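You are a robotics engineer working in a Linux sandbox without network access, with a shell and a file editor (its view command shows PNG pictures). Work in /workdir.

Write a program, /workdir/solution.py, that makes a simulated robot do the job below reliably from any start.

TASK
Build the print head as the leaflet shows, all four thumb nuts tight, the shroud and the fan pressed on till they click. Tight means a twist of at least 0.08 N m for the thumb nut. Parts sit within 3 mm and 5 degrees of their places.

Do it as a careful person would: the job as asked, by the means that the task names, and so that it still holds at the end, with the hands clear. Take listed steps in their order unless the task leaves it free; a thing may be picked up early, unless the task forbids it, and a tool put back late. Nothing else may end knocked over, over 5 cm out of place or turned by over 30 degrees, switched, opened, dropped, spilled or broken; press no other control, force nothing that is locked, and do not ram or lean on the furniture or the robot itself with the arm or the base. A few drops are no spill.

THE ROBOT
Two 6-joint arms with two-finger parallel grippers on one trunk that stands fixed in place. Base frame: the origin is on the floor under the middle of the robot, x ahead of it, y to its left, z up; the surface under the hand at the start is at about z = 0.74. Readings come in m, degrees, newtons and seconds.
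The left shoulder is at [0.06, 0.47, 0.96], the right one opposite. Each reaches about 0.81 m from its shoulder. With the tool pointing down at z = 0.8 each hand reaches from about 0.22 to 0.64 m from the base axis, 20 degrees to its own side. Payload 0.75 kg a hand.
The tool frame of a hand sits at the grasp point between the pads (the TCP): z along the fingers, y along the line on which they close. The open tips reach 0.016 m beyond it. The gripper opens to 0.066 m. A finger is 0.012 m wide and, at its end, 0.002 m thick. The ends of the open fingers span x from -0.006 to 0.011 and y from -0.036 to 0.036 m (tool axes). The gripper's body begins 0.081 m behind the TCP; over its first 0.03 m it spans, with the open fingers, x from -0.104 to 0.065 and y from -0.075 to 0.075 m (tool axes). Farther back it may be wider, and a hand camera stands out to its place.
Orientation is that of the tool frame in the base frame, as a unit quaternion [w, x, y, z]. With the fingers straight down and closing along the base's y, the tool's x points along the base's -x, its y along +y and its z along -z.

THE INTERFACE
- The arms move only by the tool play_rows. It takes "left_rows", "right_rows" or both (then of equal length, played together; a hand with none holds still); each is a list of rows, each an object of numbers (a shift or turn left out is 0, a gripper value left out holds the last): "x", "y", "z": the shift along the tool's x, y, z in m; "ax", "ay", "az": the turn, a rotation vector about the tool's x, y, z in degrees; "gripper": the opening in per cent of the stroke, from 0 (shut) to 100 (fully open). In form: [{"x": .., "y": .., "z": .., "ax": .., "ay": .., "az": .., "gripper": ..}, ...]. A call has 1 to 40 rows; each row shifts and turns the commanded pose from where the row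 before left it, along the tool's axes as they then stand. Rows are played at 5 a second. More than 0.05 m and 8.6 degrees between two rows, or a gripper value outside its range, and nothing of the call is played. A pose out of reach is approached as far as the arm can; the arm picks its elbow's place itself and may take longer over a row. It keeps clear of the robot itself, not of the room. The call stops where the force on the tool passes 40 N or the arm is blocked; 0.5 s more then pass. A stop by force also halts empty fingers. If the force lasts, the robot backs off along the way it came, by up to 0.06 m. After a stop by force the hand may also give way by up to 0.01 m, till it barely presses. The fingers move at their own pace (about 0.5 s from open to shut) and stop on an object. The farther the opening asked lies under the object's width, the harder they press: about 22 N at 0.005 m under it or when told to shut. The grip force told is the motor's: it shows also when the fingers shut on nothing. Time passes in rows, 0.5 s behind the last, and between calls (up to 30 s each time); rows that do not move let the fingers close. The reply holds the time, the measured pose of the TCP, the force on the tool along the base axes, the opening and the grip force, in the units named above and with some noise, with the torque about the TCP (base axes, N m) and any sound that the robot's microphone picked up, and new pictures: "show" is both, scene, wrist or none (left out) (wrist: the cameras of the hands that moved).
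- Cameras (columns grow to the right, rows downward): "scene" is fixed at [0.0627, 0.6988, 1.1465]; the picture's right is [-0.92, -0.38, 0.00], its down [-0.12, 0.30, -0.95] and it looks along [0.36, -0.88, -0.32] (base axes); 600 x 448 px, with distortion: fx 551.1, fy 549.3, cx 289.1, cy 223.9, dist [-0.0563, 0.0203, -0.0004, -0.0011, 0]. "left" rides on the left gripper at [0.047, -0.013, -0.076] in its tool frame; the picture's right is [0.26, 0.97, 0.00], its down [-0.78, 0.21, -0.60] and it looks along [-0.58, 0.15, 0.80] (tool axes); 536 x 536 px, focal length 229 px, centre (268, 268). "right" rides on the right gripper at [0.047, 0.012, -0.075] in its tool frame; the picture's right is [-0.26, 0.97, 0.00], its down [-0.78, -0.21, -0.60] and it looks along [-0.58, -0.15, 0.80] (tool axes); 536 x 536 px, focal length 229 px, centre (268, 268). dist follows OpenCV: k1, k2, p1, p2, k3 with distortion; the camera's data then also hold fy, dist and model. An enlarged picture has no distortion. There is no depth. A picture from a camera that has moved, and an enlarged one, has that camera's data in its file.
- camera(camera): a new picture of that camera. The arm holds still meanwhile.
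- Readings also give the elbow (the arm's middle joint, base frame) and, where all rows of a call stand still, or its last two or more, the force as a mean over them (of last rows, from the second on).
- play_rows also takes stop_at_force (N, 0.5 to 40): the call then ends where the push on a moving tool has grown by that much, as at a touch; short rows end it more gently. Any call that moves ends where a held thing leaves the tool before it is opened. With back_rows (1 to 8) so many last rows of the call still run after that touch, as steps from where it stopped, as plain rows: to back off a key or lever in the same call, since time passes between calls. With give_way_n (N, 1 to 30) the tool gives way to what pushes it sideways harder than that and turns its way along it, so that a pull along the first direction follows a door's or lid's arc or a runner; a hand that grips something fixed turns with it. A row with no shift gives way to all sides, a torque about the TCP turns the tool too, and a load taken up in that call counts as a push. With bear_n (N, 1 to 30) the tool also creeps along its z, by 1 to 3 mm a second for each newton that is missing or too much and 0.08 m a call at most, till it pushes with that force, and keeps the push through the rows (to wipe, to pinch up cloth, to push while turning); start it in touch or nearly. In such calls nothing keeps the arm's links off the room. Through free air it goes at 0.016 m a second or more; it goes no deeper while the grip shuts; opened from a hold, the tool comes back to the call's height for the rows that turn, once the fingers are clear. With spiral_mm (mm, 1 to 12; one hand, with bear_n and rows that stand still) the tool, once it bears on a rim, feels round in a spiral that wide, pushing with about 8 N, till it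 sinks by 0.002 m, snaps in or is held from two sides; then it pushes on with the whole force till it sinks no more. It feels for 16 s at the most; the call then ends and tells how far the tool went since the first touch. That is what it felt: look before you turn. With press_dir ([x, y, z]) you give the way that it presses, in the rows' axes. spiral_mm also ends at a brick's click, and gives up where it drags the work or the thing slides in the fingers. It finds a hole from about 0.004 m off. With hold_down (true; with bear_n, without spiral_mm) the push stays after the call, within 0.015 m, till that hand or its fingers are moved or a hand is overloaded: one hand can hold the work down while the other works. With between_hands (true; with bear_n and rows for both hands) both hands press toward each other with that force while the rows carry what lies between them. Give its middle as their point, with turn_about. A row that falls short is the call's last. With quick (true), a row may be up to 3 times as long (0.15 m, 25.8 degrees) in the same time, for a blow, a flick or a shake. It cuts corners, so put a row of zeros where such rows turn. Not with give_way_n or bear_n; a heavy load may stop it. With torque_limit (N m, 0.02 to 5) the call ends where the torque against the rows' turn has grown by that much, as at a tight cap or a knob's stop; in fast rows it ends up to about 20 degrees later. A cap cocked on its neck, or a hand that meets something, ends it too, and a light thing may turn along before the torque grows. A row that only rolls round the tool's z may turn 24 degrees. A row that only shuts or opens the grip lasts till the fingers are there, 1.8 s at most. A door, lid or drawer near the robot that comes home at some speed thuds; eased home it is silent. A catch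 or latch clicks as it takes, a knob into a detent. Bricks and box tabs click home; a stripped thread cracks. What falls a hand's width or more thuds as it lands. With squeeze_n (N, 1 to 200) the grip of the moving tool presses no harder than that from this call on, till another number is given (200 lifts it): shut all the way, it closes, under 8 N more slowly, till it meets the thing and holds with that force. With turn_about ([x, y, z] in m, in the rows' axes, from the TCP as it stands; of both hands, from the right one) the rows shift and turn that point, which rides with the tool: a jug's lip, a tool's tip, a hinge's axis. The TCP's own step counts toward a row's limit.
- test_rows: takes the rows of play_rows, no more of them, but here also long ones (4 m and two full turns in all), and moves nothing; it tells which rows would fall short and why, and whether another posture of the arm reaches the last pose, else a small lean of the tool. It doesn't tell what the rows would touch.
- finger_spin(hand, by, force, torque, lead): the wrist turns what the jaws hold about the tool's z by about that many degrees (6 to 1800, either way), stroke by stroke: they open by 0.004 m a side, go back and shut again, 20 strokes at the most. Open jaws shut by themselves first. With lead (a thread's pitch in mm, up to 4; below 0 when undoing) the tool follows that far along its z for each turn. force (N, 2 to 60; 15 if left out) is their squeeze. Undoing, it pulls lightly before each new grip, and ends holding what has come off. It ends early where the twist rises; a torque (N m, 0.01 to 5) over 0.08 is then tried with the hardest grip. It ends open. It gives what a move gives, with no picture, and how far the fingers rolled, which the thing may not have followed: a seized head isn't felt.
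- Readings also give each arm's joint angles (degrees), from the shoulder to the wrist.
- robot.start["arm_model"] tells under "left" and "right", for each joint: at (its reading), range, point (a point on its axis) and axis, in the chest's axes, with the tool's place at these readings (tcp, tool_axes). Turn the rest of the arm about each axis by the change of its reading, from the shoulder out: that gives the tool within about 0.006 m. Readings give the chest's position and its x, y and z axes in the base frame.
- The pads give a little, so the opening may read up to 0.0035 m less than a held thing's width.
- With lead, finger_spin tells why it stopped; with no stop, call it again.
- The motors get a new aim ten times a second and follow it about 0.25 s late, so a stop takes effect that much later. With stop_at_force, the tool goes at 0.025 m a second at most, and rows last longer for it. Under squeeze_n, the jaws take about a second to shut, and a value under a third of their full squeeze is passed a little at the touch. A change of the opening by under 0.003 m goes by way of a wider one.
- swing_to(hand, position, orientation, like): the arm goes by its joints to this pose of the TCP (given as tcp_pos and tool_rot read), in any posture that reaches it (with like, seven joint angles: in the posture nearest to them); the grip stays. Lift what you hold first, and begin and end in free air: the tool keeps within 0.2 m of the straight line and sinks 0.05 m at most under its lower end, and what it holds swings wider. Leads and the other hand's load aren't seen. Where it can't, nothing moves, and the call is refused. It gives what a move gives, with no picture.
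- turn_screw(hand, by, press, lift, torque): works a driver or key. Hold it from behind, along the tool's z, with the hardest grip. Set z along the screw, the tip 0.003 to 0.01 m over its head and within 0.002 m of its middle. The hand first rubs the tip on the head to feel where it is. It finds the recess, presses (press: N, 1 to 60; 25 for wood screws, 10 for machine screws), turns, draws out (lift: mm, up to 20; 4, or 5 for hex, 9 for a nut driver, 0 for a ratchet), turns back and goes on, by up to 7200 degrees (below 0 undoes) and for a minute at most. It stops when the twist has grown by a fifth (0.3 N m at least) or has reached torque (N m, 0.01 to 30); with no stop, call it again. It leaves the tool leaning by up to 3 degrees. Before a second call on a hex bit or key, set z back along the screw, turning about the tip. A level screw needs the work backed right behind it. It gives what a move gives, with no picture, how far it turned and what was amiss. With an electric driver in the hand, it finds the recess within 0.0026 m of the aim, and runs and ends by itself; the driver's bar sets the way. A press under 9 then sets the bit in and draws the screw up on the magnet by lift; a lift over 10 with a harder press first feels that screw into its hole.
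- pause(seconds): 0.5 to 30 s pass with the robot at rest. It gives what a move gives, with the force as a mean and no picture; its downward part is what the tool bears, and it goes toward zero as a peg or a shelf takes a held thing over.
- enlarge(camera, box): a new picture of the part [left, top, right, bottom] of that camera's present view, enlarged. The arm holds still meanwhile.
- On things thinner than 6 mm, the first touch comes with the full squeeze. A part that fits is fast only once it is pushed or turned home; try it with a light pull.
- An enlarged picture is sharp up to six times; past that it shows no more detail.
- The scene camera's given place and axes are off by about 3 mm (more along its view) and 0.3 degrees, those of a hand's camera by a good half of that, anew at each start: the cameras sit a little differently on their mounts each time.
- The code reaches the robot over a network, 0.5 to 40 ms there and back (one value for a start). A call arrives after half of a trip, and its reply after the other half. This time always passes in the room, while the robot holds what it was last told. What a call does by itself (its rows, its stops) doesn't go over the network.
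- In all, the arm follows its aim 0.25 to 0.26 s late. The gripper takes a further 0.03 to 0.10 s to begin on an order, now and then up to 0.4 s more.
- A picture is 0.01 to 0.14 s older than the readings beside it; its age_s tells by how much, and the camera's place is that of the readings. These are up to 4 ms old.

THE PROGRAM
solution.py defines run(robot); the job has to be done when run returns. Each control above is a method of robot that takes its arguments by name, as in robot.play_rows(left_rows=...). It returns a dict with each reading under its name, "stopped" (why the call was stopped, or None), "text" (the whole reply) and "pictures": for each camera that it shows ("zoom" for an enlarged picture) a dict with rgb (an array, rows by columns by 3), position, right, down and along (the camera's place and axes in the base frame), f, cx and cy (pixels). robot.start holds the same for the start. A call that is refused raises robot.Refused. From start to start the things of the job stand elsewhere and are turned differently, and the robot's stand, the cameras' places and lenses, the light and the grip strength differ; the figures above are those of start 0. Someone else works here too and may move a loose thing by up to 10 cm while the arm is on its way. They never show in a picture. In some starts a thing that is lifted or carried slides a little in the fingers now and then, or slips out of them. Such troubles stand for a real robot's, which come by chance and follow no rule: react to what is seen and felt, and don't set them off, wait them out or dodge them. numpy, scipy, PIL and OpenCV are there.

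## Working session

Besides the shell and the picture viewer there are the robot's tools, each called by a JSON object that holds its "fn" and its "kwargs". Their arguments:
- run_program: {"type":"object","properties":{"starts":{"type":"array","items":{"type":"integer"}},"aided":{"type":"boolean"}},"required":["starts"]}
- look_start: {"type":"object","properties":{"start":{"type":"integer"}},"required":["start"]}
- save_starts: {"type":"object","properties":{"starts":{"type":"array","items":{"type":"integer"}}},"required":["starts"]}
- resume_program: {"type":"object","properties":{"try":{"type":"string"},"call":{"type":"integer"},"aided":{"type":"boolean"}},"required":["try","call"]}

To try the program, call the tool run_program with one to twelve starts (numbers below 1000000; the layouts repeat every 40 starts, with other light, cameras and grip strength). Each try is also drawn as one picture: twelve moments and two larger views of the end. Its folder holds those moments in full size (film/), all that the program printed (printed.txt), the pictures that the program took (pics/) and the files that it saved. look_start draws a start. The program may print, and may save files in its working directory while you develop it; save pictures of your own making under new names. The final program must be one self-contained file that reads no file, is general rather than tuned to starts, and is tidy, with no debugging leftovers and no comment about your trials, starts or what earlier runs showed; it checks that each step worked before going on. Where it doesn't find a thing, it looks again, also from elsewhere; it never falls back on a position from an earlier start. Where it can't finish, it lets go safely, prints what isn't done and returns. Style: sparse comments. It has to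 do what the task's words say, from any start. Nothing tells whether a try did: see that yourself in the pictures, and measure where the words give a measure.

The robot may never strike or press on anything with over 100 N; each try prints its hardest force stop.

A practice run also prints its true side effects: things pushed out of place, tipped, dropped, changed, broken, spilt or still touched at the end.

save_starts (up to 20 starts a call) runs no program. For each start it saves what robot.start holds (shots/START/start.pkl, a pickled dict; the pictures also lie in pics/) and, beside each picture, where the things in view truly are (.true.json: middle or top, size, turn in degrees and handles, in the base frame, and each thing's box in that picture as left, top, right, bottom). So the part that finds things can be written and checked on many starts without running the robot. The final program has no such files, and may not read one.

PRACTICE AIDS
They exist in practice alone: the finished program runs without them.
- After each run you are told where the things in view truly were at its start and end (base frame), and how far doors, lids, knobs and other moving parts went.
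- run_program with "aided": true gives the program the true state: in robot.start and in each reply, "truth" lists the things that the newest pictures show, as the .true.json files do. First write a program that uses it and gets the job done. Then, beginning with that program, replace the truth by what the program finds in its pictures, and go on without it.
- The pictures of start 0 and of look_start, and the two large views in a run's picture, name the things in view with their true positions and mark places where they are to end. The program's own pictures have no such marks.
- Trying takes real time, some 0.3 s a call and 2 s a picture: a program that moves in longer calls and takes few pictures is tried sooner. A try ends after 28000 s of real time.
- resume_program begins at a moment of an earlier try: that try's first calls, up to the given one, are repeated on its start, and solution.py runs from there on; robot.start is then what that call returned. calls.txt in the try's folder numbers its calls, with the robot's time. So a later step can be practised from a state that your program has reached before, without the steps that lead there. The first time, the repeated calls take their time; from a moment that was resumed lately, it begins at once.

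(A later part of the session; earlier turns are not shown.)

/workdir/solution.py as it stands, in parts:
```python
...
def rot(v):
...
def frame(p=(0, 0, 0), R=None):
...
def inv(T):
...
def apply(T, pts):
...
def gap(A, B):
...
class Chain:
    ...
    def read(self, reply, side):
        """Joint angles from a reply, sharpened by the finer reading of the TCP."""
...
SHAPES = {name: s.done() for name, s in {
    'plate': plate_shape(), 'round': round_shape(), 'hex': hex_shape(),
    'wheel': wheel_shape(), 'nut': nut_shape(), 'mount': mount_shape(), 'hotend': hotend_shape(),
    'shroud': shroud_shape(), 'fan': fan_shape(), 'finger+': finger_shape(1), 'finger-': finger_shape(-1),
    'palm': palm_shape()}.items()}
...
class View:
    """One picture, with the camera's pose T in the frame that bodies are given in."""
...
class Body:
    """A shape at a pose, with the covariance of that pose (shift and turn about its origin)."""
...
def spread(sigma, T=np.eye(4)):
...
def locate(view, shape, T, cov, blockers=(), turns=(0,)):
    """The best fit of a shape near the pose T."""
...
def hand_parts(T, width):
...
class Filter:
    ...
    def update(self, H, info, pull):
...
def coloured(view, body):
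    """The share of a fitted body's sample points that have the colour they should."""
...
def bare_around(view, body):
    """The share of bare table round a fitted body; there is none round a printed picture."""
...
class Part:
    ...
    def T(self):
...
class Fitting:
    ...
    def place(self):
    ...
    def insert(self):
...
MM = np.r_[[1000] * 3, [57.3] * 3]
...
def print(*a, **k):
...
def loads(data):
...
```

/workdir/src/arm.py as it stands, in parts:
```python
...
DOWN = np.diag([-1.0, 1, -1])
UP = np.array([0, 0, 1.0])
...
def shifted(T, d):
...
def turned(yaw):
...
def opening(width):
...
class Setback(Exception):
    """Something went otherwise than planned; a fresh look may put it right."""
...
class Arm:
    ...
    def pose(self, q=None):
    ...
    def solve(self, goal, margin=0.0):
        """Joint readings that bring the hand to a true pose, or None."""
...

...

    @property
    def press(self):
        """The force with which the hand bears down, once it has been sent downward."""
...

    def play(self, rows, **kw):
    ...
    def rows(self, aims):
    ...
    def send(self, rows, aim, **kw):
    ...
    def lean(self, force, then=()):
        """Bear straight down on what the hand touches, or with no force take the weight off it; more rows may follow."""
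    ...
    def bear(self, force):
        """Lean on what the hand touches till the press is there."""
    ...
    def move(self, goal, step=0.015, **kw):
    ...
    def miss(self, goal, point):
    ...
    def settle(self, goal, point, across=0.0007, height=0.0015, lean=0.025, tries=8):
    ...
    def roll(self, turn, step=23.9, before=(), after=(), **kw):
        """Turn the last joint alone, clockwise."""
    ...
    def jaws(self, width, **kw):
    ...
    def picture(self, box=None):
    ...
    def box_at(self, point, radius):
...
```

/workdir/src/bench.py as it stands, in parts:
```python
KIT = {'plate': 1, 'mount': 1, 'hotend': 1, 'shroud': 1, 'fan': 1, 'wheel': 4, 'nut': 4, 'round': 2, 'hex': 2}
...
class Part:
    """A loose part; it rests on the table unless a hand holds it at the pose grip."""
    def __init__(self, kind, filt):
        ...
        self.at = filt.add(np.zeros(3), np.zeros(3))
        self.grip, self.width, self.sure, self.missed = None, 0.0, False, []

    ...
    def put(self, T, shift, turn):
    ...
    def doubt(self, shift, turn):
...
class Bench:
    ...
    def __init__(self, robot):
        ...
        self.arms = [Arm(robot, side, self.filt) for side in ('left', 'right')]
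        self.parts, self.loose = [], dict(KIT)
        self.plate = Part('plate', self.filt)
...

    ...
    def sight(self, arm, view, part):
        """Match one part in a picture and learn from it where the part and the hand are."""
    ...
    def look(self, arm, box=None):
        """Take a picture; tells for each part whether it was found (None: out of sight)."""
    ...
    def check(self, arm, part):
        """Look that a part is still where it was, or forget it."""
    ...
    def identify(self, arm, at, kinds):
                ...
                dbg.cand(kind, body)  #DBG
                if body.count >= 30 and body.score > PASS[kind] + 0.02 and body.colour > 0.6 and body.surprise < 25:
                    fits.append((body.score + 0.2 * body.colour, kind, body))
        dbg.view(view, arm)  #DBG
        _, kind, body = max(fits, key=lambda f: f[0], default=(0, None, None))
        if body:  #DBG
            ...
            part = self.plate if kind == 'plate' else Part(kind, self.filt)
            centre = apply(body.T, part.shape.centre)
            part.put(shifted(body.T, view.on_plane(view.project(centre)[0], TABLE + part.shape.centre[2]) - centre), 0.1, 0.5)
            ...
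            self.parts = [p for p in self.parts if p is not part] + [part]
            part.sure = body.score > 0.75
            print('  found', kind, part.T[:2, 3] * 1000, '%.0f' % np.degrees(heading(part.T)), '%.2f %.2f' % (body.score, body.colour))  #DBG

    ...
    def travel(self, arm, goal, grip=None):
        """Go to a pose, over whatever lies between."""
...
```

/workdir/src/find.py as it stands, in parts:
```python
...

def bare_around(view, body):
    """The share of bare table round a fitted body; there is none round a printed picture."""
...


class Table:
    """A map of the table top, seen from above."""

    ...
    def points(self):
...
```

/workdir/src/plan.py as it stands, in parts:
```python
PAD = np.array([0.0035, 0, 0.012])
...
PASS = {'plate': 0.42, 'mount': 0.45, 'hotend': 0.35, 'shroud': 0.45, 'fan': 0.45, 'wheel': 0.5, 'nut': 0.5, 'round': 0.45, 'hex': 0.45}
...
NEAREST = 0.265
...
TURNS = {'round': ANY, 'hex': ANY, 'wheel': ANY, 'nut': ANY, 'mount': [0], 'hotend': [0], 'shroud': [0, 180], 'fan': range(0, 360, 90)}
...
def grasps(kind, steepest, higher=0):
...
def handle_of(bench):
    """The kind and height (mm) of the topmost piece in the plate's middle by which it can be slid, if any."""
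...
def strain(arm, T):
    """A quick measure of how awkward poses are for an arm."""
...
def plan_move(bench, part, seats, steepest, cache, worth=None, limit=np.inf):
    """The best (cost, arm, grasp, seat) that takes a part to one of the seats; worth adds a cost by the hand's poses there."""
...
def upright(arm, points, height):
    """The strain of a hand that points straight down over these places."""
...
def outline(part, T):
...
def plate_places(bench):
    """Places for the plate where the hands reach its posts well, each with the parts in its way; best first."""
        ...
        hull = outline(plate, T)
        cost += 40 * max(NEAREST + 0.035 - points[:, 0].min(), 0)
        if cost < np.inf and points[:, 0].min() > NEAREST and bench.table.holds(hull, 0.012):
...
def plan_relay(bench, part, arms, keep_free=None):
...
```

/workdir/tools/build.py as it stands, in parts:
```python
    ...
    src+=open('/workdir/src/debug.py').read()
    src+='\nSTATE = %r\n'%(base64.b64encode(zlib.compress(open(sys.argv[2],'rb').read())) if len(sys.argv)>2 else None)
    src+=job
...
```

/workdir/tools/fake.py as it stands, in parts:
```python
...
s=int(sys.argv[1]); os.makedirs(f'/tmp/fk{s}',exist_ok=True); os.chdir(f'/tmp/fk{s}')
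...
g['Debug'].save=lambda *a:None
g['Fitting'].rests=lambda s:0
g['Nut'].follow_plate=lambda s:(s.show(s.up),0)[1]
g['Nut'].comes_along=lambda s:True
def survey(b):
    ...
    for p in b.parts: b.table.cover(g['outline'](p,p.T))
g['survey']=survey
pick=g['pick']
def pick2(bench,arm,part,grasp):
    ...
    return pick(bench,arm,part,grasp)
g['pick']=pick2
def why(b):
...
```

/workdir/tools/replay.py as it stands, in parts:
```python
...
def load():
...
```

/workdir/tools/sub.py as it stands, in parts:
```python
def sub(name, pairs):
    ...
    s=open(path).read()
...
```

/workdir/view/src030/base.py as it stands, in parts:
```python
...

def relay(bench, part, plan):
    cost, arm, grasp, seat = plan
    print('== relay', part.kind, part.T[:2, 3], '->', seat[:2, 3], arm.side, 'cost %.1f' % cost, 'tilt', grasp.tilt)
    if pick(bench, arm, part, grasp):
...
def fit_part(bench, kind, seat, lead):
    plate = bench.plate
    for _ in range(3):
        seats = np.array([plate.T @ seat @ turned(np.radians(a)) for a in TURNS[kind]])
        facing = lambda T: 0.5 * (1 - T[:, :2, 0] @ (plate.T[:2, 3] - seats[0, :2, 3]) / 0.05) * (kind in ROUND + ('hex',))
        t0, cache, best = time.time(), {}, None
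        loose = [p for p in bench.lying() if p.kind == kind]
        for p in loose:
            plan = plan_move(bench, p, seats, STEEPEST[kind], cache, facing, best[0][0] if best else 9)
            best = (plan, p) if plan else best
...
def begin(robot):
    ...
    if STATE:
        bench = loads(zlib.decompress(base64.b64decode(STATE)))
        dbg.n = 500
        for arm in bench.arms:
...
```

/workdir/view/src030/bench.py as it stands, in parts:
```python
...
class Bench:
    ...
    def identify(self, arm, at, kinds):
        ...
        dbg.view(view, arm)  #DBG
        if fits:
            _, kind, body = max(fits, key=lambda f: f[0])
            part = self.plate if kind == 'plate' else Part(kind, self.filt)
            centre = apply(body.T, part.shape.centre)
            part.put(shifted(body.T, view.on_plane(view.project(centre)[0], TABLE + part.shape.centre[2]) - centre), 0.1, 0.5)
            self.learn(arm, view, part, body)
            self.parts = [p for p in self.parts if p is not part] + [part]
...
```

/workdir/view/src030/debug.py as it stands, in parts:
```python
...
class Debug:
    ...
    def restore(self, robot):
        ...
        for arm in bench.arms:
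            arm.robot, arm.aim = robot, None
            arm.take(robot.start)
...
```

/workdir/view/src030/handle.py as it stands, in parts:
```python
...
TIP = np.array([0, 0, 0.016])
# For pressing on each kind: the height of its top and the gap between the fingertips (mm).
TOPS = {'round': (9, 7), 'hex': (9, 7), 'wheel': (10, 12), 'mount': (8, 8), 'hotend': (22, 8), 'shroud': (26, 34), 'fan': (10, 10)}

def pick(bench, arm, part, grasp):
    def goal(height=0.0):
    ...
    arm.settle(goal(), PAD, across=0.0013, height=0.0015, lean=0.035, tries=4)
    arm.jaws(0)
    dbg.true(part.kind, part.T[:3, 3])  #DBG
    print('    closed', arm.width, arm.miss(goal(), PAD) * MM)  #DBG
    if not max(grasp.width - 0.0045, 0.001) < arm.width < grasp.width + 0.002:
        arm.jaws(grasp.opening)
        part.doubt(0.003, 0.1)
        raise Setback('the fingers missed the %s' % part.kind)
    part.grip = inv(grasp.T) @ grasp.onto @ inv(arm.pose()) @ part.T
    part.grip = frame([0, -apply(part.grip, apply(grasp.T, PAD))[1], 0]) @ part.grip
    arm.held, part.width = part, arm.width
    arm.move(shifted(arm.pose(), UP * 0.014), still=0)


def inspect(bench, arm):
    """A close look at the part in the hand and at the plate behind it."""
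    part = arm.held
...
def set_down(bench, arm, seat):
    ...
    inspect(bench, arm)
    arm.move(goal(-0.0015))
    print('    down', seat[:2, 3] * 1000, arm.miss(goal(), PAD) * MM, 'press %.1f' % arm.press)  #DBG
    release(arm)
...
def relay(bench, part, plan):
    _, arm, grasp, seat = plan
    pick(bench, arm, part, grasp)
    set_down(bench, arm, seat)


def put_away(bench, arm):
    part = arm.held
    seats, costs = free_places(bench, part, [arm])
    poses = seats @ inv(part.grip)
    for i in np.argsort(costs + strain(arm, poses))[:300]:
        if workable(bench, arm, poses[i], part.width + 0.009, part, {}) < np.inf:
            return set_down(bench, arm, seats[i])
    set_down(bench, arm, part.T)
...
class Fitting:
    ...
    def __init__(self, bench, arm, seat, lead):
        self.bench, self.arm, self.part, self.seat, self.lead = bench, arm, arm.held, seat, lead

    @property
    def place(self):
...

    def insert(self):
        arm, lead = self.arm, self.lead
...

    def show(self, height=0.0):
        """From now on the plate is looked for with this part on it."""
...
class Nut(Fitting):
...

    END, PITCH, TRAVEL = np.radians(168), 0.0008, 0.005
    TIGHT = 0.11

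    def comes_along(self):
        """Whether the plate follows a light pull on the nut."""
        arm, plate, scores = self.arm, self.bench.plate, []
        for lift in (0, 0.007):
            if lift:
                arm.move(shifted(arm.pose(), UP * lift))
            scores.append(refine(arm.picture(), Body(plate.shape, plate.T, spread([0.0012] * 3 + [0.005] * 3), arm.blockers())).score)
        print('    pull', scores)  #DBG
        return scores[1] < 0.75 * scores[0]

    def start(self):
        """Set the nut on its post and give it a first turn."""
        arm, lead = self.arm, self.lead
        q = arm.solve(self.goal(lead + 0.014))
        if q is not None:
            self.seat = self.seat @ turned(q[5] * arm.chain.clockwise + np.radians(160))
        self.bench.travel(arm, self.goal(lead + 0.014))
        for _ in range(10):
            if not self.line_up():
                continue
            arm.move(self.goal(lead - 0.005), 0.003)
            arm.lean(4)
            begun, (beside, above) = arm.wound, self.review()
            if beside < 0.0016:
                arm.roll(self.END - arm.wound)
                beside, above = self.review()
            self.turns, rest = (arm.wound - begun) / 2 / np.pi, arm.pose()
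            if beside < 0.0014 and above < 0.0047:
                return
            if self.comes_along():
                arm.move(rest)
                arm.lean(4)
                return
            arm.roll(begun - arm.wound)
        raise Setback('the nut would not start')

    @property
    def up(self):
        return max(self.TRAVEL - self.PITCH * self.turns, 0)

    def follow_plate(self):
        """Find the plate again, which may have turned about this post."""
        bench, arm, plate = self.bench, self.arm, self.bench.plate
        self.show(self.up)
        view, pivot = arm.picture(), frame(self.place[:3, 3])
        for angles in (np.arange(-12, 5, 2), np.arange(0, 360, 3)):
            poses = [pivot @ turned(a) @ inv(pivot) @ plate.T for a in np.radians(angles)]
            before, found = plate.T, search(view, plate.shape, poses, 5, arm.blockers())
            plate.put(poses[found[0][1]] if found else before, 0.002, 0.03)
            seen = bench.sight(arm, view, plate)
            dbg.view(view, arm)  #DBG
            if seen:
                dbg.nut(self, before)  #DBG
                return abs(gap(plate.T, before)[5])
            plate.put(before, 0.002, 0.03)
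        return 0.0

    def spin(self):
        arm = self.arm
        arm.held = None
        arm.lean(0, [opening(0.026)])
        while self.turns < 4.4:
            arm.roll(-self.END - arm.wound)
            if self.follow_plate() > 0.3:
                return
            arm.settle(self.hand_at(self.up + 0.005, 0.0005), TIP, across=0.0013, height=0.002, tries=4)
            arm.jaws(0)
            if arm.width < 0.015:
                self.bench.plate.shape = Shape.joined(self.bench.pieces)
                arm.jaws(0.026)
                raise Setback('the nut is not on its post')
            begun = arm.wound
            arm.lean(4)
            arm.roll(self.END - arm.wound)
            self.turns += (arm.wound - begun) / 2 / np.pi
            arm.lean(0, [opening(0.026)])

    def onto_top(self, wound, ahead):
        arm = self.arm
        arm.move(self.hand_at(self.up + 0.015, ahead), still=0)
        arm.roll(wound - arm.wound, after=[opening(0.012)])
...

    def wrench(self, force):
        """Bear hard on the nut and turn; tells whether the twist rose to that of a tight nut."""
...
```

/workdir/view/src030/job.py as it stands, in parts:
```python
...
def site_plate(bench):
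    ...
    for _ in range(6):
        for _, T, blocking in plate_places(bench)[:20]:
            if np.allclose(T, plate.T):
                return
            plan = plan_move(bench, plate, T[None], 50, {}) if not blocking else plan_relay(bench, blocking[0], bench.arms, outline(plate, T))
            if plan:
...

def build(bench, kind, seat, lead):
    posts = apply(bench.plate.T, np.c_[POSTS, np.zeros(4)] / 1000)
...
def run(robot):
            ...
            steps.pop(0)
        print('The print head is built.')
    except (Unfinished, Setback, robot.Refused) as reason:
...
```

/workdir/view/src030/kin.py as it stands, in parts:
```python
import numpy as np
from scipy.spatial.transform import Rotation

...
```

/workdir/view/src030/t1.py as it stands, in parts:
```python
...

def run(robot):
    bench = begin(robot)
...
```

```bash
cd /workdir; grep -B3 -A1 -E 'bare round 0.5[07]|bare plate 0.46' /tmp/rp/log.txt | cut -c1-150; cat > tools/vw.py <<'EOF'
import pickle,cv2,numpy as np,os,builtins
os.makedirs('/tmp/vw',exist_ok=True); os.chdir('/tmp/vw')
g={'__name__':'sol'}; exec(compile(open('/workdir/solution.py').read(),'/workdir/solution.py','exec'),g)
globals().update({k:v for k,v in g.items() if k not in('print','__name__')})
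def view(run,n):
    d='/workdir/runs/'+run; m=pickle.load(open(f'{d}/r{n:03d}.pkl','rb'))
    v=View(dict(rgb=np.ascontiguousarray(cv2.imread(f'{d}/r{n:03d}.jpg')[...,::-1]),f=m['f'],cx=m['c'][0]+.5,cy=m['c'][1]+.5),m['T'],m['wood'])
    return v,m
def state(run,name): return loads(open(f'/workdir/runs/{run}/{name}','rb').read())
EOF
cat > /tmp/t.py <<'EOF'
import sys; sys.path.insert(0,'/workdir/tools')
from vw import *
for run,n,at in (('030_start8',46,(.7866,.3003)),('030_start8',51,(.7694,.2644)),('030_start19',33,(.772,.214)),('030_start8',19,(.3509,-.075))):
    v,m=view(run,n)
    b=Body(SHAPES['round'],frame([*at,.74]),np.eye(6)*1e-6)
    print(run,n,bare_around(v,b))
# hotend tilt
v,m=view('030_start9',281); b=state('030_start9','state_0862_shroud.pkl')
v2,m2=view('030_start1',[int(l.split()[1]) for l in open('/workdir/runs/030_start1/log.txt').read().split('TRUE hotend [0.245')[0].split('\n') if l.startswith('   pic')][-1]); b2=state('030_start1','state_0909_shroud.pkl')
for v,m,b in ((v,m,b),(v2,m2,b2)):
  shape,seat=b.pieces[-1]; place=b.plate.T@seat
  bl=[(s,F,.001) for s,F in hand_parts(v.T@inv(m['eye']),m['width'])]+[(s,b.plate.T@T,-.0005) for s,T in b.pieces[:-1]]
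  for a in (-.24,-.12,0,.12,.24):
    p=frame([0,-.0108*np.sign(a),0]); T=place@p@frame(R=rot([a,0,0]))@inv(p)
    body=locate(v,shape,T,spread([.0005,.0005,.003,.03,.03,.02]),bl)
    print(a,'%.2f %.2f'%(body.score,coloured(v,body)),gap(body.T,place)*MM,'%.1f'%(1000*np.abs((apply(body.T,shape.corners)-apply(place,shape.corners))[:,2]).max()))
EOF
python3 /tmp/t.py
```

```text
    pic hex 0.18/93 c0.25 s5
   spot pic  [736. 216.] ['round']
    pic round 0.50/108 c1.00 s0
    bare round 0.50 0.73
  found round [744.69 214.15] -0 0.50 1.00
--
  found mount [442.08 176.81] -14 0.85 1.00
   spot pic  [181. 119.] ['plate']
    pic plate 0.46/211 c1.00 s1
    bare plate 0.46 0.76
  found plate [170.02 142.07] 86 0.46 1.00
--
    pic wheel 0.24/102 c0.62 s0
   spot pic  [267.  15.] ['round']
    pic round 0.57/106 c1.00 s0
    bare round 0.57 1.00
  found round [267.    16.07] 0 0.57 1.00
--
    pic round 0.09/106 c0.00 s0
   spot pic  [778. 213.] ['round']
    pic round 0.57/108 c0.88 s0
    bare round 0.57 0.19
   spot pic  [361. 341.] ['round']
030_start8 46 0.6275
030_start8 51 0.89828724
030_start19 33 0.07999998
030_start8 19 1.0
-0.24 0.42 0.78 [ 0.13 -0.15  2.6  14.5  -1.41 -0.16] 10.8
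-0.12 0.37 0.78 [ 0.22  0.32  1.75  7.47 -1.05 -0.57] 6.1
0 0.45 0.89 [ 0.25 -0.9  -1.43 -0.11  0.78  0.13] 1.7
0.12 0.49 0.89 [ 0.12 -1.11 -1.27 -5.68  1.73 -0.09] 4.8
0.24 0.37 0.89 [  0.2    0.2    1.35 -13.99   2.86  -0.55] 9.5
-0.24 0.43 0.64 [  0.03   0.6    1.37 -12.07  -6.7   -0.2 ] 9.2
-0.12 0.55 0.94 [ 0.95 -1.36 -4.38 -4.86 -1.79  0.2 ] 7.5
0 0.60 0.94 [ 0.43 -0.19  0.62  0.9  -0.17 -0.07] 1.1
0.12 0.52 0.89 [0.14 0.37 1.04 5.69 2.51 0.18] 4.7
0.24 0.42 0.83 [-0.77  1.73  5.49 11.6   5.14  0.38] 12.8
```

```bash
cd /workdir; cat > /tmp/p2.py <<'EOF'
import sys; sys.path.insert(0,'/workdir/tools')
from sub import sub
sub('find',[(("def bare_around(view, body):","class Table:"),"")])
sub('bench',[
("self.grip, self.width, self.sure, self.missed = None, 0.0, False, []","self.grip, self.width, self.sure, self.score, self.missed = None, 0.0, False, 0.0, []"),
(("        _, kind, body = max(fits, key=lambda f: f[0], default","            centre = apply(body.T, part.shape.centre)"),
"""        if fits:
            _, kind, body = max(fits, key=lambda f: f[0])
            part = self.plate if kind == 'plate' else Part(kind, self.filt)
            if part in self.parts and part.score > body.score:
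                return
"""),
("""                if body.count >= 30 and body.score > PASS[kind] + 0.02 and""","""                # Pictures of the parts stand at the back, so a find there has to be a clear one.
                least = PASS[kind] + (0.25 if centre[0] > 0.7 else 0.02)
                if body.count >= 30 and body.score > least and"""),
("part.sure = body.score > 0.75","part.sure, part.score = body.score > PASS[kind] + 0.25, body.score"),
("self.parts, self.loose = [], dict(KIT)","self.parts, self.loose, self.doubts = [], dict(KIT), []"),
])
sub('handle',[
(("# For pressing on each kind","def pick("),
"""# For pressing on each kind: the height of its top, the gap between the fingertips and their place along its y (mm).
TOPS = {'round': (9, 7, 0), 'hex': (9, 7, 0), 'wheel': (10, 12, 0), 'mount': (8, 8, 0), 'hotend': (22, 8, 7),
        'shroud': (26, 34, 0), 'fan': (10, 10, 0)}
CLICKING = ('shroud', 'fan')


"""),
("def pick(bench, arm, part, grasp):","def take_hold(bench, arm, part, grasp):"),
("""    arm.jaws(0)
    dbg.true(part.kind, part.T[:3, 3])  #DBG
""","""    if np.linalg.norm(arm.miss(goal(), PAD)[:3]) < 0.005:
        arm.jaws(0)
    dbg.true(part.kind, part.T[:3, 3])  #DBG
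"""),
("""        part.doubt(0.003, 0.1)
        raise Setback('the fingers missed""","""        part.doubt(0.003, 0.1)
        part.missed.append((arm.side, goal()[:3, :3]))
        raise Setback('the fingers missed"""),
("""    arm.held, part.width = part, arm.width
    arm.move(shifted""","""    arm.held, part.width = part, arm.width


def pick(bench, arm, part, grasp):
    take_hold(bench, arm, part, grasp)
    arm.move(shifted"""),
("""    arm.move(goal(-0.0015))
    print('    down',""","""    for _ in range(3):
        arm.move(goal(-0.0015))
        if arm.miss(goal(), PAD)[2] > -0.003:
            break
    else:
        raise Setback('the %s did not come down to the table' % part.kind)
    print('    down',"""),
("""    _, arm, grasp, seat = plan
    pick(bench, arm, part, grasp)
    set_down(bench, arm, seat)
""","""    _, arm, grasp, seat = plan
    if part is bench.plate and handle_of(bench):
        take_hold(bench, arm, part, grasp)
        arm.move(seat @ inv(part.grip), 0.006)
        print('    slid', seat[:2, 3] * 1000, arm.miss(seat @ inv(part.grip), PAD) * MM, 'press %.1f' % arm.press)  #DBG
        release(arm)
        bench.check(arm, part)
        dbg.true(part.kind, part.T[:3, 3])  #DBG
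    else:
        pick(bench, arm, part, grasp)
        set_down(bench, arm, seat)
"""),
("np.argsort(costs + strain(arm, poses))[:300]","np.argsort(costs + strain(arm, poses) + np.random.uniform(0, 0.5, len(costs)))[:300]"),
("""        relay(bench, part, plan)
    raise Setback('there is no""","""        relay(bench, part, plan)
    bench.parts = [p for p in bench.parts if p.kind != kind]
    raise Setback('there is no"""),
(("    def insert(self):","    def show(self"),
'''    def comes_along(self):
        """Lift the held part a little; where the plate follows, set it down again and say so."""
        arm, plate, rest = self.arm, self.bench.plate, self.arm.pose()

        def resting():
            return refine(arm.picture(), Body(plate.shape, plate.T, spread([0.001] * 3 + [0.005] * 3), arm.blockers())).score

        before = resting()
        arm.settle(shifted(rest, UP * 0.011), PAD, across=0.003, height=0.002, tries=3)
        fast = resting() < max(0.7 * before, 0.3)
        print('    pull', before, fast)  #DBG
        if fast:
            arm.move(shifted(rest, -UP * 0.002), 0.004)
        return fast

    def insert(self):
        arm, lead = self.arm, self.lead
        last = 0.001 if self.part.kind in CLICKING else -0.001
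        first = max(lead - 0.007, last)
        self.bench.travel(arm, self.goal(lead + 0.014))
        for _ in range(8):
            if not self.line_up():
                continue
            arm.move(self.goal(first), 0.003)
            if self.off()[1] < max(lead - 0.0035, 0.0032):
                if first > last:
                    arm.move(self.goal(last), 0.007)
                beside, above = self.review()
                if beside < 0.0025 and above < max(lead - 0.006, 0.0032):
                    self.grip = self.part.grip
                    return release(arm)
            arm.move(self.goal(lead + 0.008))
            self.bench.plate.doubt(0.001, 0.015)
        raise Setback('the %s would not go on' % self.part.kind)

    def hand_at(self, height, ahead, along=0.0):
        """The upright hand, turned as it is, with its fingertips over the part."""
        x = self.arm.pose()[:3, 0]
        R = rot([0, 0, np.arctan2(-x[1], -x[0])]) @ DOWN
        return frame(apply(self.place, [0, along, height]), R) @ frame([-ahead, 0, 0] - TIP)

    def press(self, forces):
        """Push on the part with the fingertips, ever harder till it clicks."""
        arm, (top, width, along) = self.arm, np.array(TOPS[self.part.kind]) / 1000
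        arm.move(self.hand_at(top + self.lead + 0.004, 0.0035, along), grip=width)
        arm.settle(self.hand_at(top + 0.005, 0.0035, along), TIP, across=0.0012, height=0.003)
        arm.move(self.hand_at(top - 0.002, 0.0035, along), 0.003)
        for force in forces:
            arm.bear(force)
            if arm.clicks > 0:
                break
        arm.lean(0)
        arm.move(shifted(arm.pose(), UP * 0.03))
        self.bench.plate.doubt(0.002, 0.03)

    def rests(self):
        """Whether the part is seen to rest on its seat; None if it isn't seen at all."""
        bench, arm, plate, shape = self.bench, self.arm, self.bench.plate, self.part.shape
        bench.look(arm)
        view = arm.picture(arm.box_at(apply(self.place, shape.centre), shape.radius + 0.012))
        bench.sight(arm, view, plate)
        view.T = arm.pose() @ arm.eye
        cov = spread([0.0007, 0.0007, 0.003, 0.02, 0.02, 0.02])
        blockers = arm.blockers() + [(s, plate.T @ T, -0.0005) for s, T in bench.pieces]
        poses = [self.place @ frame([0, 0, 0.014 * a], rot([a, 0, 0])) for a in ((0, 0.12, 0.24) if self.part.kind == 'hotend' else (0,))]
        body = max((locate(view, shape, T, cov, blockers) for T in poses), key=lambda b: b.score)
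        above = (apply(body.T, shape.corners) - apply(self.place, shape.corners))[:, 2].max()
        print('    rests %.2f/%d c%.2f above %.1f' % (body.score, body.count, coloured(view, body), above * 1000), gap(body.T, self.place) * MM)  #DBG
        dbg.view(view, arm)  #DBG
        dbg.true(self.part.kind, self.place[:3, 3])  #DBG
        dbg.true('plate', plate.T[:3, 3])  #DBG
        return body.score > PASS[self.part.kind] and coloured(view, body) > 0.5 and above < 0.003

    def home(self):
        """See to it that the part is on its seat, and has clicked if it should."""
        kind = self.part.kind
        if kind in CLICKING:
            self.press((10, 18, 26, 31))
            print('    CLICKS', self.arm.clicks)  #DBG
            return self.rests() and self.arm.clicks > 0 or self.arm.clicks > 0
        if kind != 'hotend' and self.rests():
            return True
        self.press((8,))
        return self.rests()

    def retake(self):
        """Grip the part again as it was held, and lift it; False if it is fast."""
        bench, arm, part = self.bench, self.arm, self.part
        bench.plate.shape, hand = Shape.joined(bench.pieces), self.place @ inv(self.grip)
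        arm.move(shifted(hand, UP * 0.03), grip=part.width + 0.012)
        arm.settle(shifted(hand, UP * 0.015), PAD, across=0.0012, height=0.003)
        arm.settle(shifted(hand, UP * 0.001), PAD, across=0.0013, height=0.002, tries=3)
        arm.jaws(0)
        if abs(arm.width - part.width) > 0.003:
            arm.jaws(part.width + 0.012)
            raise Setback('the %s is not on its seat' % part.kind)
        arm.held, part.grip = part, inv(arm.pose()) @ self.place
        bench.parts.append(part)
        if part.kind in CLICKING and self.comes_along():
            release(arm)
            return False
        arm.move(self.goal(self.lead + 0.01))
        return True

    def fit(self):
        self.arm.clicks = 0
        for attempt in range(3):
            if attempt and not self.retake():
                return True
            self.insert()
            self.show()
            if self.home():
                return True
        return False

'''),
("""        self.bench, self.arm, self.part, self.seat, self.lead = bench, arm, arm.held, seat, lead
""","""        self.bench, self.arm, self.part, self.seat, self.lead = bench, arm, arm.held, seat, lead
        self.grip, self.turns = None, 0.0
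"""),
(("    END, PITCH, TRAVEL = ","    @property\n    def up(self)"),
'''    END, PITCH, TURNS = np.radians(168), 0.0008, 6.0

    def start(self):
        """Set the nut on its post and give it a first turn."""
        arm, lead = self.arm, self.lead
        q = arm.solve(self.goal(lead + 0.014))
        if q is not None:
            self.seat = self.seat @ turned(q[5] * arm.chain.clockwise + np.radians(160))
        self.bench.travel(arm, self.goal(lead + 0.014))
        for _ in range(8):
            if not self.line_up():
                continue
            arm.move(self.goal(lead - 0.005), 0.003)
            arm.lean(4)
            if self.review()[1] < lead - 0.0013 or self.comes_along():
                arm.held = None
                self.show(self.up)
                return self.stroke()
        raise Setback('the nut would not start')

    def stroke(self):
        arm, begun = self.arm, self.arm.wound
        arm.lean(4)
        arm.roll(self.END - arm.wound)
        self.turns += (arm.wound - begun) / 2 / np.pi
        arm.lean(0, [opening(0.026)])

'''),
("        return max(self.TRAVEL - self.PITCH * self.turns, 0)","        return self.PITCH * max(self.TURNS + 0.2 - self.turns, 0)"),
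(("    def follow_plate(self):","    def onto_top("),
'''    def follow_plate(self):
        """Find the plate again, which may have turned with the nut."""
        bench, arm, plate = self.bench, self.arm, self.bench.plate
        self.show(self.up)
        view, before, pivot = arm.picture(), plate.T, frame(self.place[:3, 3])
        uv, c = view.project(self.place[:3, 3])
        for angles, reach in ((np.arange(-12, 5, 2), 5), (np.arange(-60, 13, 3), 35), (np.arange(0, 360, 3), 10)):
            poses = [pivot @ turned(a) @ inv(pivot) @ before for a in np.radians(angles)]
            for _, k, shift in search(view, plate.shape, poses, reach, arm.blockers(), 1 + reach / 20)[:3]:
                plate.put(shifted(poses[k], view.on_plane(uv + shift, pivot[2, 3]) - pivot[:3, 3]), 0.002 + reach / 2e4, 0.04)
                seen = bench.sight(arm, view, plate)
                dbg.view(view, arm)  #DBG
                if seen:
                    self.turns += min(gap(plate.T, before)[5], 0) / 2 / np.pi
                    dbg.nut(self, before)  #DBG
                    return
        plate.put(before, 0.002, 0.03)
        bench.parts.remove(plate)
        raise Setback('the plate has moved')

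    def spin(self):
        """Run the nut most of the way down; False if the fingers don't find it."""
        arm = self.arm
        for _ in range(5):
            arm.roll(-self.END - arm.wound)
            self.follow_plate()
            if not arm.settle(self.hand_at(self.up + 0.005, 0.0005), TIP, across=0.0013, height=0.002, tries=4):
                print('    loose settle')  #DBG
            arm.jaws(0)
            if arm.width < 0.015:
                arm.jaws(0.026)
                return False
            self.stroke()
            if self.turns > self.TURNS - 1.7:
                break
        return True

    def come_back(self):
        bench = self.bench
        self.arm = arm = min(bench.arms, key=lambda a: upright(a, self.place[None, :3, 3], 0.09)[0])
        out = self.place[:3, 3] - arm.shoulder
        bench.travel(arm, frame(self.place[:3, 3] + UP * 0.055, rot([0, 0, np.arctan2(out[1], out[0])]) @ DOWN), 0.026)
        bench.check(arm, bench.plate)

'''),
(("    def wrench(self, force):",None),
'''    def wrench(self, force, limit):
        """Bear hard on the nut and turn; tells whether the twist rose to the limit."""
        arm, inward, x = self.arm, (self.bench.plate.T - self.place)[:2, 3], self.arm.pose()[:2, 0]
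        wound = arm.wound + np.arctan2(x[1], x[0]) - np.arctan2(inward[1], inward[0]) - 0.3
        self.onto_top(np.clip((wound + np.pi) % (2 * np.pi) - np.pi, -self.END, self.END - 0.8), 0.003)
        arm.bear(force)
        begun = arm.wound  #DBG
        tight = not arm.roll(np.radians(45), 2.6, torque_limit=limit)
        print('    WRENCH', tight, limit, 'rolled %.1f' % np.degrees(arm.wound - begun), 'twist %.3f' % arm.twist, 'press %.1f' % arm.press)  #DBG
        arm.lean(0)
        return tight

    def tighten(self):
        while self.turns < self.TURNS - 0.02:
            self.rub(np.clip(360 * (self.TURNS - self.turns), 30, 320))
        for attempt in range(12):
            tight = self.wrench(min(25 + attempt, 29), 0.11 if attempt < 2 else 0.095)
            if tight:
                break
            if attempt % 3 == 2:
                self.rub(200)
        self.arm.move(shifted(self.arm.pose(), UP * 0.025))
        self.follow_plate()
        return tight
'''),
])
sub('job',[
("for _, T, blocking in plate_places(bench)[:20]:","for _, T, hull, blocking in plate_places(bench)[:20]:"),
("plan_relay(bench, blocking[0], bench.arms, outline(plate, T))","plan_relay(bench, blocking[0], bench.arms, hull)"),
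(("def build(bench, kind","def run("),
'''def make_reachable(bench, seat):
    at = (bench.plate.T @ seat)[None, :3, 3]
    if at[0, 0] < NEAREST - 0.005 or min(upright(arm, at, 0.09)[0] for arm in bench.arms) > 3:
        site_plate(bench)


def screw_down(bench, nut, visits):
    """Whether the nut got tight; None if it isn't on its post."""
    if next(visits):
        make_reachable(bench, nut.seat)
        nut.come_back()
    elif not nut.spin():
        return None
    return nut.tighten()


def build(bench, kind, seat, lead):
    seat = frame((np.array(seat) + [0, 0, DECK]) / 1000)
    make_reachable(bench, seat)
    arm, seat = fetch(bench, kind, seat)
    work = (Nut if kind == 'nut' else Fitting)(bench, arm, seat, lead / 1000)
    if kind == 'nut':
        work.start()
        good = persist(bench, screw_down, work, itertools.count())
    else:
        good = work.fit()
    if good is None:
        bench.plate.shape = Shape.joined(bench.pieces)
        raise Setback('the nut is not on its post')
    if not good:
        bench.doubts.append('a nut may not be tight' if kind == 'nut' else 'the %s may not be home' % kind)
    work.done()


def persist(bench, action, *args):
    for attempt in range(8):
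        try:
            if attempt:
                recover(bench)
            return action(bench, *args)
        except Setback as trouble:
            print('Trying again: %s.' % trouble)
    raise Unfinished('too many setbacks')


'''),
("        print('The print head is built.')","        print('All parts are on, but %s.' % ' and '.join(bench.doubts) if bench.doubts else 'The print head is built.')"),
])
sub('kin',[("import numpy as np\n","import itertools\n\nimport numpy as np\n")])
EOF
python3 /tmp/p2.py; python3 - <<'EOF'
import sys; sys.path.insert(0,'/workdir/tools')
from sub import sub
sub('handle',[("""            return self.rests() and self.arm.clicks > 0 or self.arm.clicks > 0
""","""            self.rests()  #DBG
            self.bench.look(self.arm)
            return self.arm.clicks > 0
"""),("""Whether the part is seen to rest on its seat; None if it isn't seen at all.""","""Whether the part is seen to rest on its seat."""),
("""            if not arm.settle(self.hand_at(self.up + 0.005, 0.0005), TIP, across=0.0013, height=0.002, tries=4):
                print('    loose settle')  #DBG
""","""            arm.settle(self.hand_at(self.up + 0.005, 0.0005), TIP, across=0.0013, height=0.002, tries=4)
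""")])
sub('/workdir/tools/fake.py',[("g['Fitting'].rests=lambda s:0","g['Fitting'].rests=lambda s:True\ng['Fitting'].home=lambda s:(s.press((8,)),True)[1]"),("g['Nut'].comes_along","g['Fitting'].comes_along"),
("pick=g['pick']","pick=g['take_hold']"),("g['pick']=pick2","g['take_hold']=pick2"),("            if kind", "            if kind") if False else ("g['survey']=survey","g['survey']=survey")])
EOF
python3 tools/build.py dev; (for s in 0 2 4 6 8 10 12 14 16 18; do timeout 250 python3 tools/fake.py $s 2>&1 | tail -3; done > /tmp/f0.txt &  for s in 1 3 5 7 9 11 13 15 17 19; do timeout 250 python3 tools/fake.py $s 2>&1 | tail -3; done > /tmp/f1.txt; wait); cat /tmp/f0.txt /tmp/f1.txt | cut -c1-420
```

```text
2118 lines
invented fan
0 21 [('round', 10), ('round', 10), ('mount', 20), ('nut', 10), ('nut', 30), ('hotend', 20)] ['== site [ 0.33 -0.14] []', 'END clock 749 calls 601 real 13']
2 21 [('plate', 30), ('round', 10), ('hex', 20), ('wheel', 10), ('wheel', 20)] ["== site [ 0.37 -0.2 ] ['nut']", '== site [ 0.37 -0.2 ] []', 'END clock 756 calls 600 real 15']
invented fan
4 25 [('plate', 44), ('round', 10), ('wheel', 10), ('nut', 10), ('nut', 10), ('nut', -30)] ['== site [0.4 0.2] []', 'END clock 864 calls 670 real 16']
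invented fan
6 20 [('round', 10), ('hex', 10), ('hex', -30), ('wheel', 10)] ["== site [0.3 0. ] ['wheel', 'nut']", "== site [0.3 0. ] ['nut']", '== site [0.3 0. ] []', 'END clock 763 calls 592 real 17']
invented fan
8 19 [('plate', 10), ('hex', 20), ('hex', 48), ('wheel', 10), ('nut', 10), ('shroud', 10)] ['== site [0.33 0.01] []', 'END clock 790 calls 584 real 13']
invented fan
10 17 [('round', 10), ('wheel', 10), ('wheel', 20), ('shroud', -10)] ['== site [ 0.32 -0.01] []', 'END clock 716 calls 547 real 13']
12 17 [('wheel', 20), ('shroud', 10)] ['== site [0.33 0.03] []', 'END clock 709 calls 548 real 12']
invented fan
14 19 [('round', 10), ('hex', -10), ('wheel', 10), ('wheel', 10), ('nut', 44), ('shroud', 20)] ['== site [0.3 0. ] []', 'END clock 731 calls 573 real 13']
16 21 [('round', 10), ('hex', -10), ('hex', 10), ('wheel', 10), ('wheel', 10), ('wheel', 20), ('nut', 30), ('nut', 30), ('hotend', 20), ('fan', 38)] ["== site [0.35 0.03] ['wheel']", '== site [0.35 0.03] []', 'END clock 769 calls 603 real 15']
18 22 [('round', 10), ('hex', 38), ('wheel', 30), ('nut', 30), ('fan', 10)] ["== site [ 0.34 -0.02] ['wheel', 'wheel']", "== site [ 0.34 -0.02] ['wheel']", '== site [ 0.34 -0.02] []', 'END clock 794 calls 621 real 17']
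1 23 [('hex', 10), ('wheel', 10), ('wheel', 30), ('nut', 10), ('nut', 20), ('hotend', 48), ('shroud', 20)] ["== site [ 0.32 -0.01] ['wheel']", '== site [ 0.32 -0.01] []', 'END clock 826 calls 638 real 17']
3 18 [('round', 10), ('shroud', 10)] ["== site [0.31 0.  ] ['wheel']", '== site [0.31 0.  ] []', 'END clock 731 calls 560 real 15']
5 21 [('round', 20), ('hex', 20), ('wheel', 10), ('wheel', 38), ('nut', 30), ('hotend', 48)] ["== site [0.3 0. ] ['round']", '== site [0.3 0. ] []', 'END clock 801 calls 608 real 15']
7 20 [('round', 10), ('round', 20), ('nut', 30), ('nut', 30)] ["== site [ 0.34 -0.01] ['hex']", '== site [ 0.34 -0.01] []', 'END clock 763 calls 591 real 15']
9 20 [('plate', 10), ('round', 10), ('wheel', 20), ('wheel', -20), ('wheel', 30), ('hotend', 20)] ["== site [0.33 0.01] ['nut']", '== site [0.33 0.01] []', 'END clock 780 calls 593 real 15']
invented fan
11 22 [('plate', 20), ('round', 30), ('wheel', 10), ('wheel', 10), ('nut', 38), ('shroud', 10)] ["== site [0.33 0.03] ['round', 'hex']", "== site [0.33 0.03] ['hex']", '== site [0.33 0.03] []', 'END clock 811 calls 621 real 20']
invented fan
13 18 [('plate', 10), ('round', 20), ('hex', 10), ('wheel', 10), ('nut', 20)] ['== site [0.33 0.01] []', 'END clock 704 calls 559 real 12']
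invented fan
15 17 [('round', 10), ('hex', -10), ('hex', 20), ('wheel', 20)] ['== site [ 0.31 -0.02] []', 'END clock 717 calls 546 real 12']
invented fan
17 19 [('round', 10), ('hex', -30)] ["== site [ 0.34 -0.02] ['nut']", '== site [ 0.34 -0.02] []', 'END clock 754 calls 577 real 17']
19 26 [('round', 20), ('hex', 38), ('wheel', 10), ('wheel', 20), ('wheel', 10), ('wheel', 20), ('nut', 48), ('fan', 10)] ['== site [0.35 0.2 ] []', 'END clock 865 calls 681 real 15']
```

```bash
cd /workdir; python3 - <<'EOF'
import sys; sys.path.insert(0,'/workdir/tools')
from sub import sub
sub('plan',[("cost += 40 * max(NEAREST + 0.035 - points[:, 0].min(), 0)","cost += 60 * max(NEAREST + 0.05 - points[:, 0].min(), 0)")])
sub('/workdir/tools/build.py',[("(base64.b64encode(zlib.compress(open(sys.argv[2],'rb').read())) if len(sys.argv)>2 else None)","([base64.b64encode(zlib.compress(open(f,'rb').read())) for f in sys.argv[2:]])")])
sub('debug',[("""        bench = loads(zlib.decompress(base64.b64decode(STATE)))
""","""        benches = [loads(zlib.decompress(base64.b64decode(s))) for s in STATE]
        bench = min(benches, key=lambda b: sum(np.abs(a.q - a.chain.read(robot.start, a.side)).sum() for a in b.arms))
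        bench.__dict__.setdefault('doubts', [])
        for p in bench.parts:
            p.__dict__.setdefault('missed', [])
            p.__dict__.setdefault('score', 0.7)
"""),("arm.robot, arm.aim = robot, None","arm.robot, arm.aim, arm.clicks = robot, None, 0")])
EOF
cat > src/t9.py <<'EOF'


def run(robot):
    robot = dbg.robot = Spy(robot)
    bench = dbg.restore(robot)
    steps = STEPS[len(bench.pieces) - 1:]
    kind, seat, lead = steps[0]
    seat = frame((np.array(seat) + [0, 0, DECK]) / 1000)
    if kind == 'fan':
        arm = bench.arms[0]
        part = [p for p in bench.parts if p.kind == 'fan'][0]
        arm.held = part
        w = Fitting(bench, arm, seat, lead / 1000)
        arm.held = None
        w.show()
        bench.plate.doubt(0.002, 0.03)
        bench.look(arm)
        w.press((10, 18, 26, 31))
        print('clicks', arm.clicks)
        w.rests()
        x = arm.pose()[:3, 0]
        g = min(grasps('fan', 0), key=lambda g: -x @ (w.place @ g.T)[:3, 0])
        w.grip, part.width = inv(g.T), 0.0386
        print('retake', w.retake(), arm.clicks)
        if arm.held:
            print('fit', w.fit())
            print('retake', w.retake(), arm.clicks)
        return
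    make_reachable(bench, seat)
    arm, seat = fetch(bench, kind, seat)
    nut = Nut(bench, arm, seat, lead / 1000)
    nut.start()
    print('good', persist(bench, screw_down, nut, itertools.count()))
    arm = nut.arm

    def twists(n=4):
        out = []
        for _ in range(n):
            arm.play([{}])
            out.append(arm.twist)
        return np.array(out)
    for _ in range(2):
        arm.roll(np.radians(-20), 2.6)
        print('free ccw', twists().round(3))
        arm.roll(np.radians(20), 2.6)
        print('free cw', twists().round(3))
    for rep in range(2):
      for force, gap_, ahead, push, step in [(25, 12, 3, 0, 2.6), (25, 14, 3, 0, 2.6), (25, 12, 3, 4, 2.6), (25, 14, 2, 4, 2.6), (29, 12, 3, 0, 2.6), (25, 12, 3, 0, 6), (25, 12, 1.5, 6, 2.6)]:
        inward, x = (bench.plate.T - nut.place)[:2, 3], arm.pose()[:2, 0]
        wound = arm.wound + np.arctan2(x[1], x[0]) - np.arctan2(inward[1], inward[0]) - 0.3
        wound = np.clip((wound + np.pi) % (2 * np.pi) - np.pi, -nut.END, nut.END - 0.8)
        ahead /= 1000
        arm.move(nut.hand_at(nut.up + 0.015, ahead), still=0)
        arm.roll(wound - arm.wound, after=[opening(gap_ / 1000)])
        nut.follow_plate()
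        nut.turns = 6.2
        arm.settle(nut.hand_at(nut.up + 0.0125, ahead), TIP, across=0.0007, height=0.002, lean=0.012)
        arm.move(nut.hand_at(nut.up + 0.008, ahead), 0.003)
        arm.bear(force)
        if push:
            inward = (bench.plate.T - nut.place)[:2, 3]
            aim = arm.aim + arm.GIVE * (arm.chain.jacobian(arm.q)[1][:2].T @ (inward / np.linalg.norm(inward) * push))
            arm.send(arm.rows([aim]), aim)
        t = []
        for _ in range(3):
            arm.roll(np.radians(15), step)
            t.append(arm.twist)
        after = twists(2)
        print('EXP', force, gap_, ahead, push, step, np.round(t, 3), after.round(3), 'press %.1f' % arm.press, arm.force, 'miss', arm.miss(nut.hand_at(nut.up + 0.01, ahead), TIP) * MM)
        arm.lean(0)
    arm.move(shifted(arm.pose(), UP * 0.03))
    nut.follow_plate()
    nut.done()
    old = bench.plate.T
    for _, T, hull, blocking in plate_places(bench):
        if np.linalg.norm((T - old)[:2, 3]) > 0.05 and not blocking:
            plan = plan_move(bench, bench.plate, T[None], 50, {})
            if plan:
                relay(bench, bench.plate, plan)
                break
    bench.parts.remove(bench.plate)
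    recover(bench)
    for step in steps[1:]:
        dbg.save(bench, step[0])
        persist(bench, build, *step)
    print(bench.doubts)
EOF
ls runs/030_start16 | grep state | tail -2; sed -n '990,995p' runs/030_start1/calls.txt; python3 tools/build.py t9 runs/030_start16/$(ls runs/030_start16 | grep state | tail -1) runs/030_start1/state_0959_fan.pkl
```

```text
state_0574_nut.pkl
state_0674_nut.pkl
990 1160.4 s play_rows
991 1160.4 s camera
992 1160.5 s enlarge
993 1164.4 s play_rows
994 1165.5 s play_rows
2209 lines
```

```bash
cd /workdir; ls; ls runs | tail -20; wc -l src/*.py solution.py
```

```text
cal0.pkl
cal12.pkl
cal5.pkl
exp1.py
exp2.py
exp3.py
fit1.pkl
o1.txt
pics
runs
shots
solution.py
src
start0
tools
view
029_start12
029_start16
029_start18
029_start19
029_start2
029_start3
029_start5
029_start7
029_start9
030_start0
030_start1
030_start16
030_start19
030_start2
030_start3
030_start5
030_start7
030_start8
030_start9
031_start0
    340 src/arm.py
    105 src/base.py
    219 src/bench.py
    136 src/debug.py
    113 src/find.py
    412 src/handle.py
    169 src/job.py
    122 src/kin.py
    132 src/models.py
    174 src/plan.py
    186 src/see.py
    122 src/shape.py
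    110 src/t1.py
     18 src/t2.py
     19 src/t3.py
    144 src/t4.py
    191 src/t5.py
     21 src/t6.py
     26 src/t7.py
     33 src/t8.py
     86 src/t9.py
   2208 solution.py
   5086 total
```

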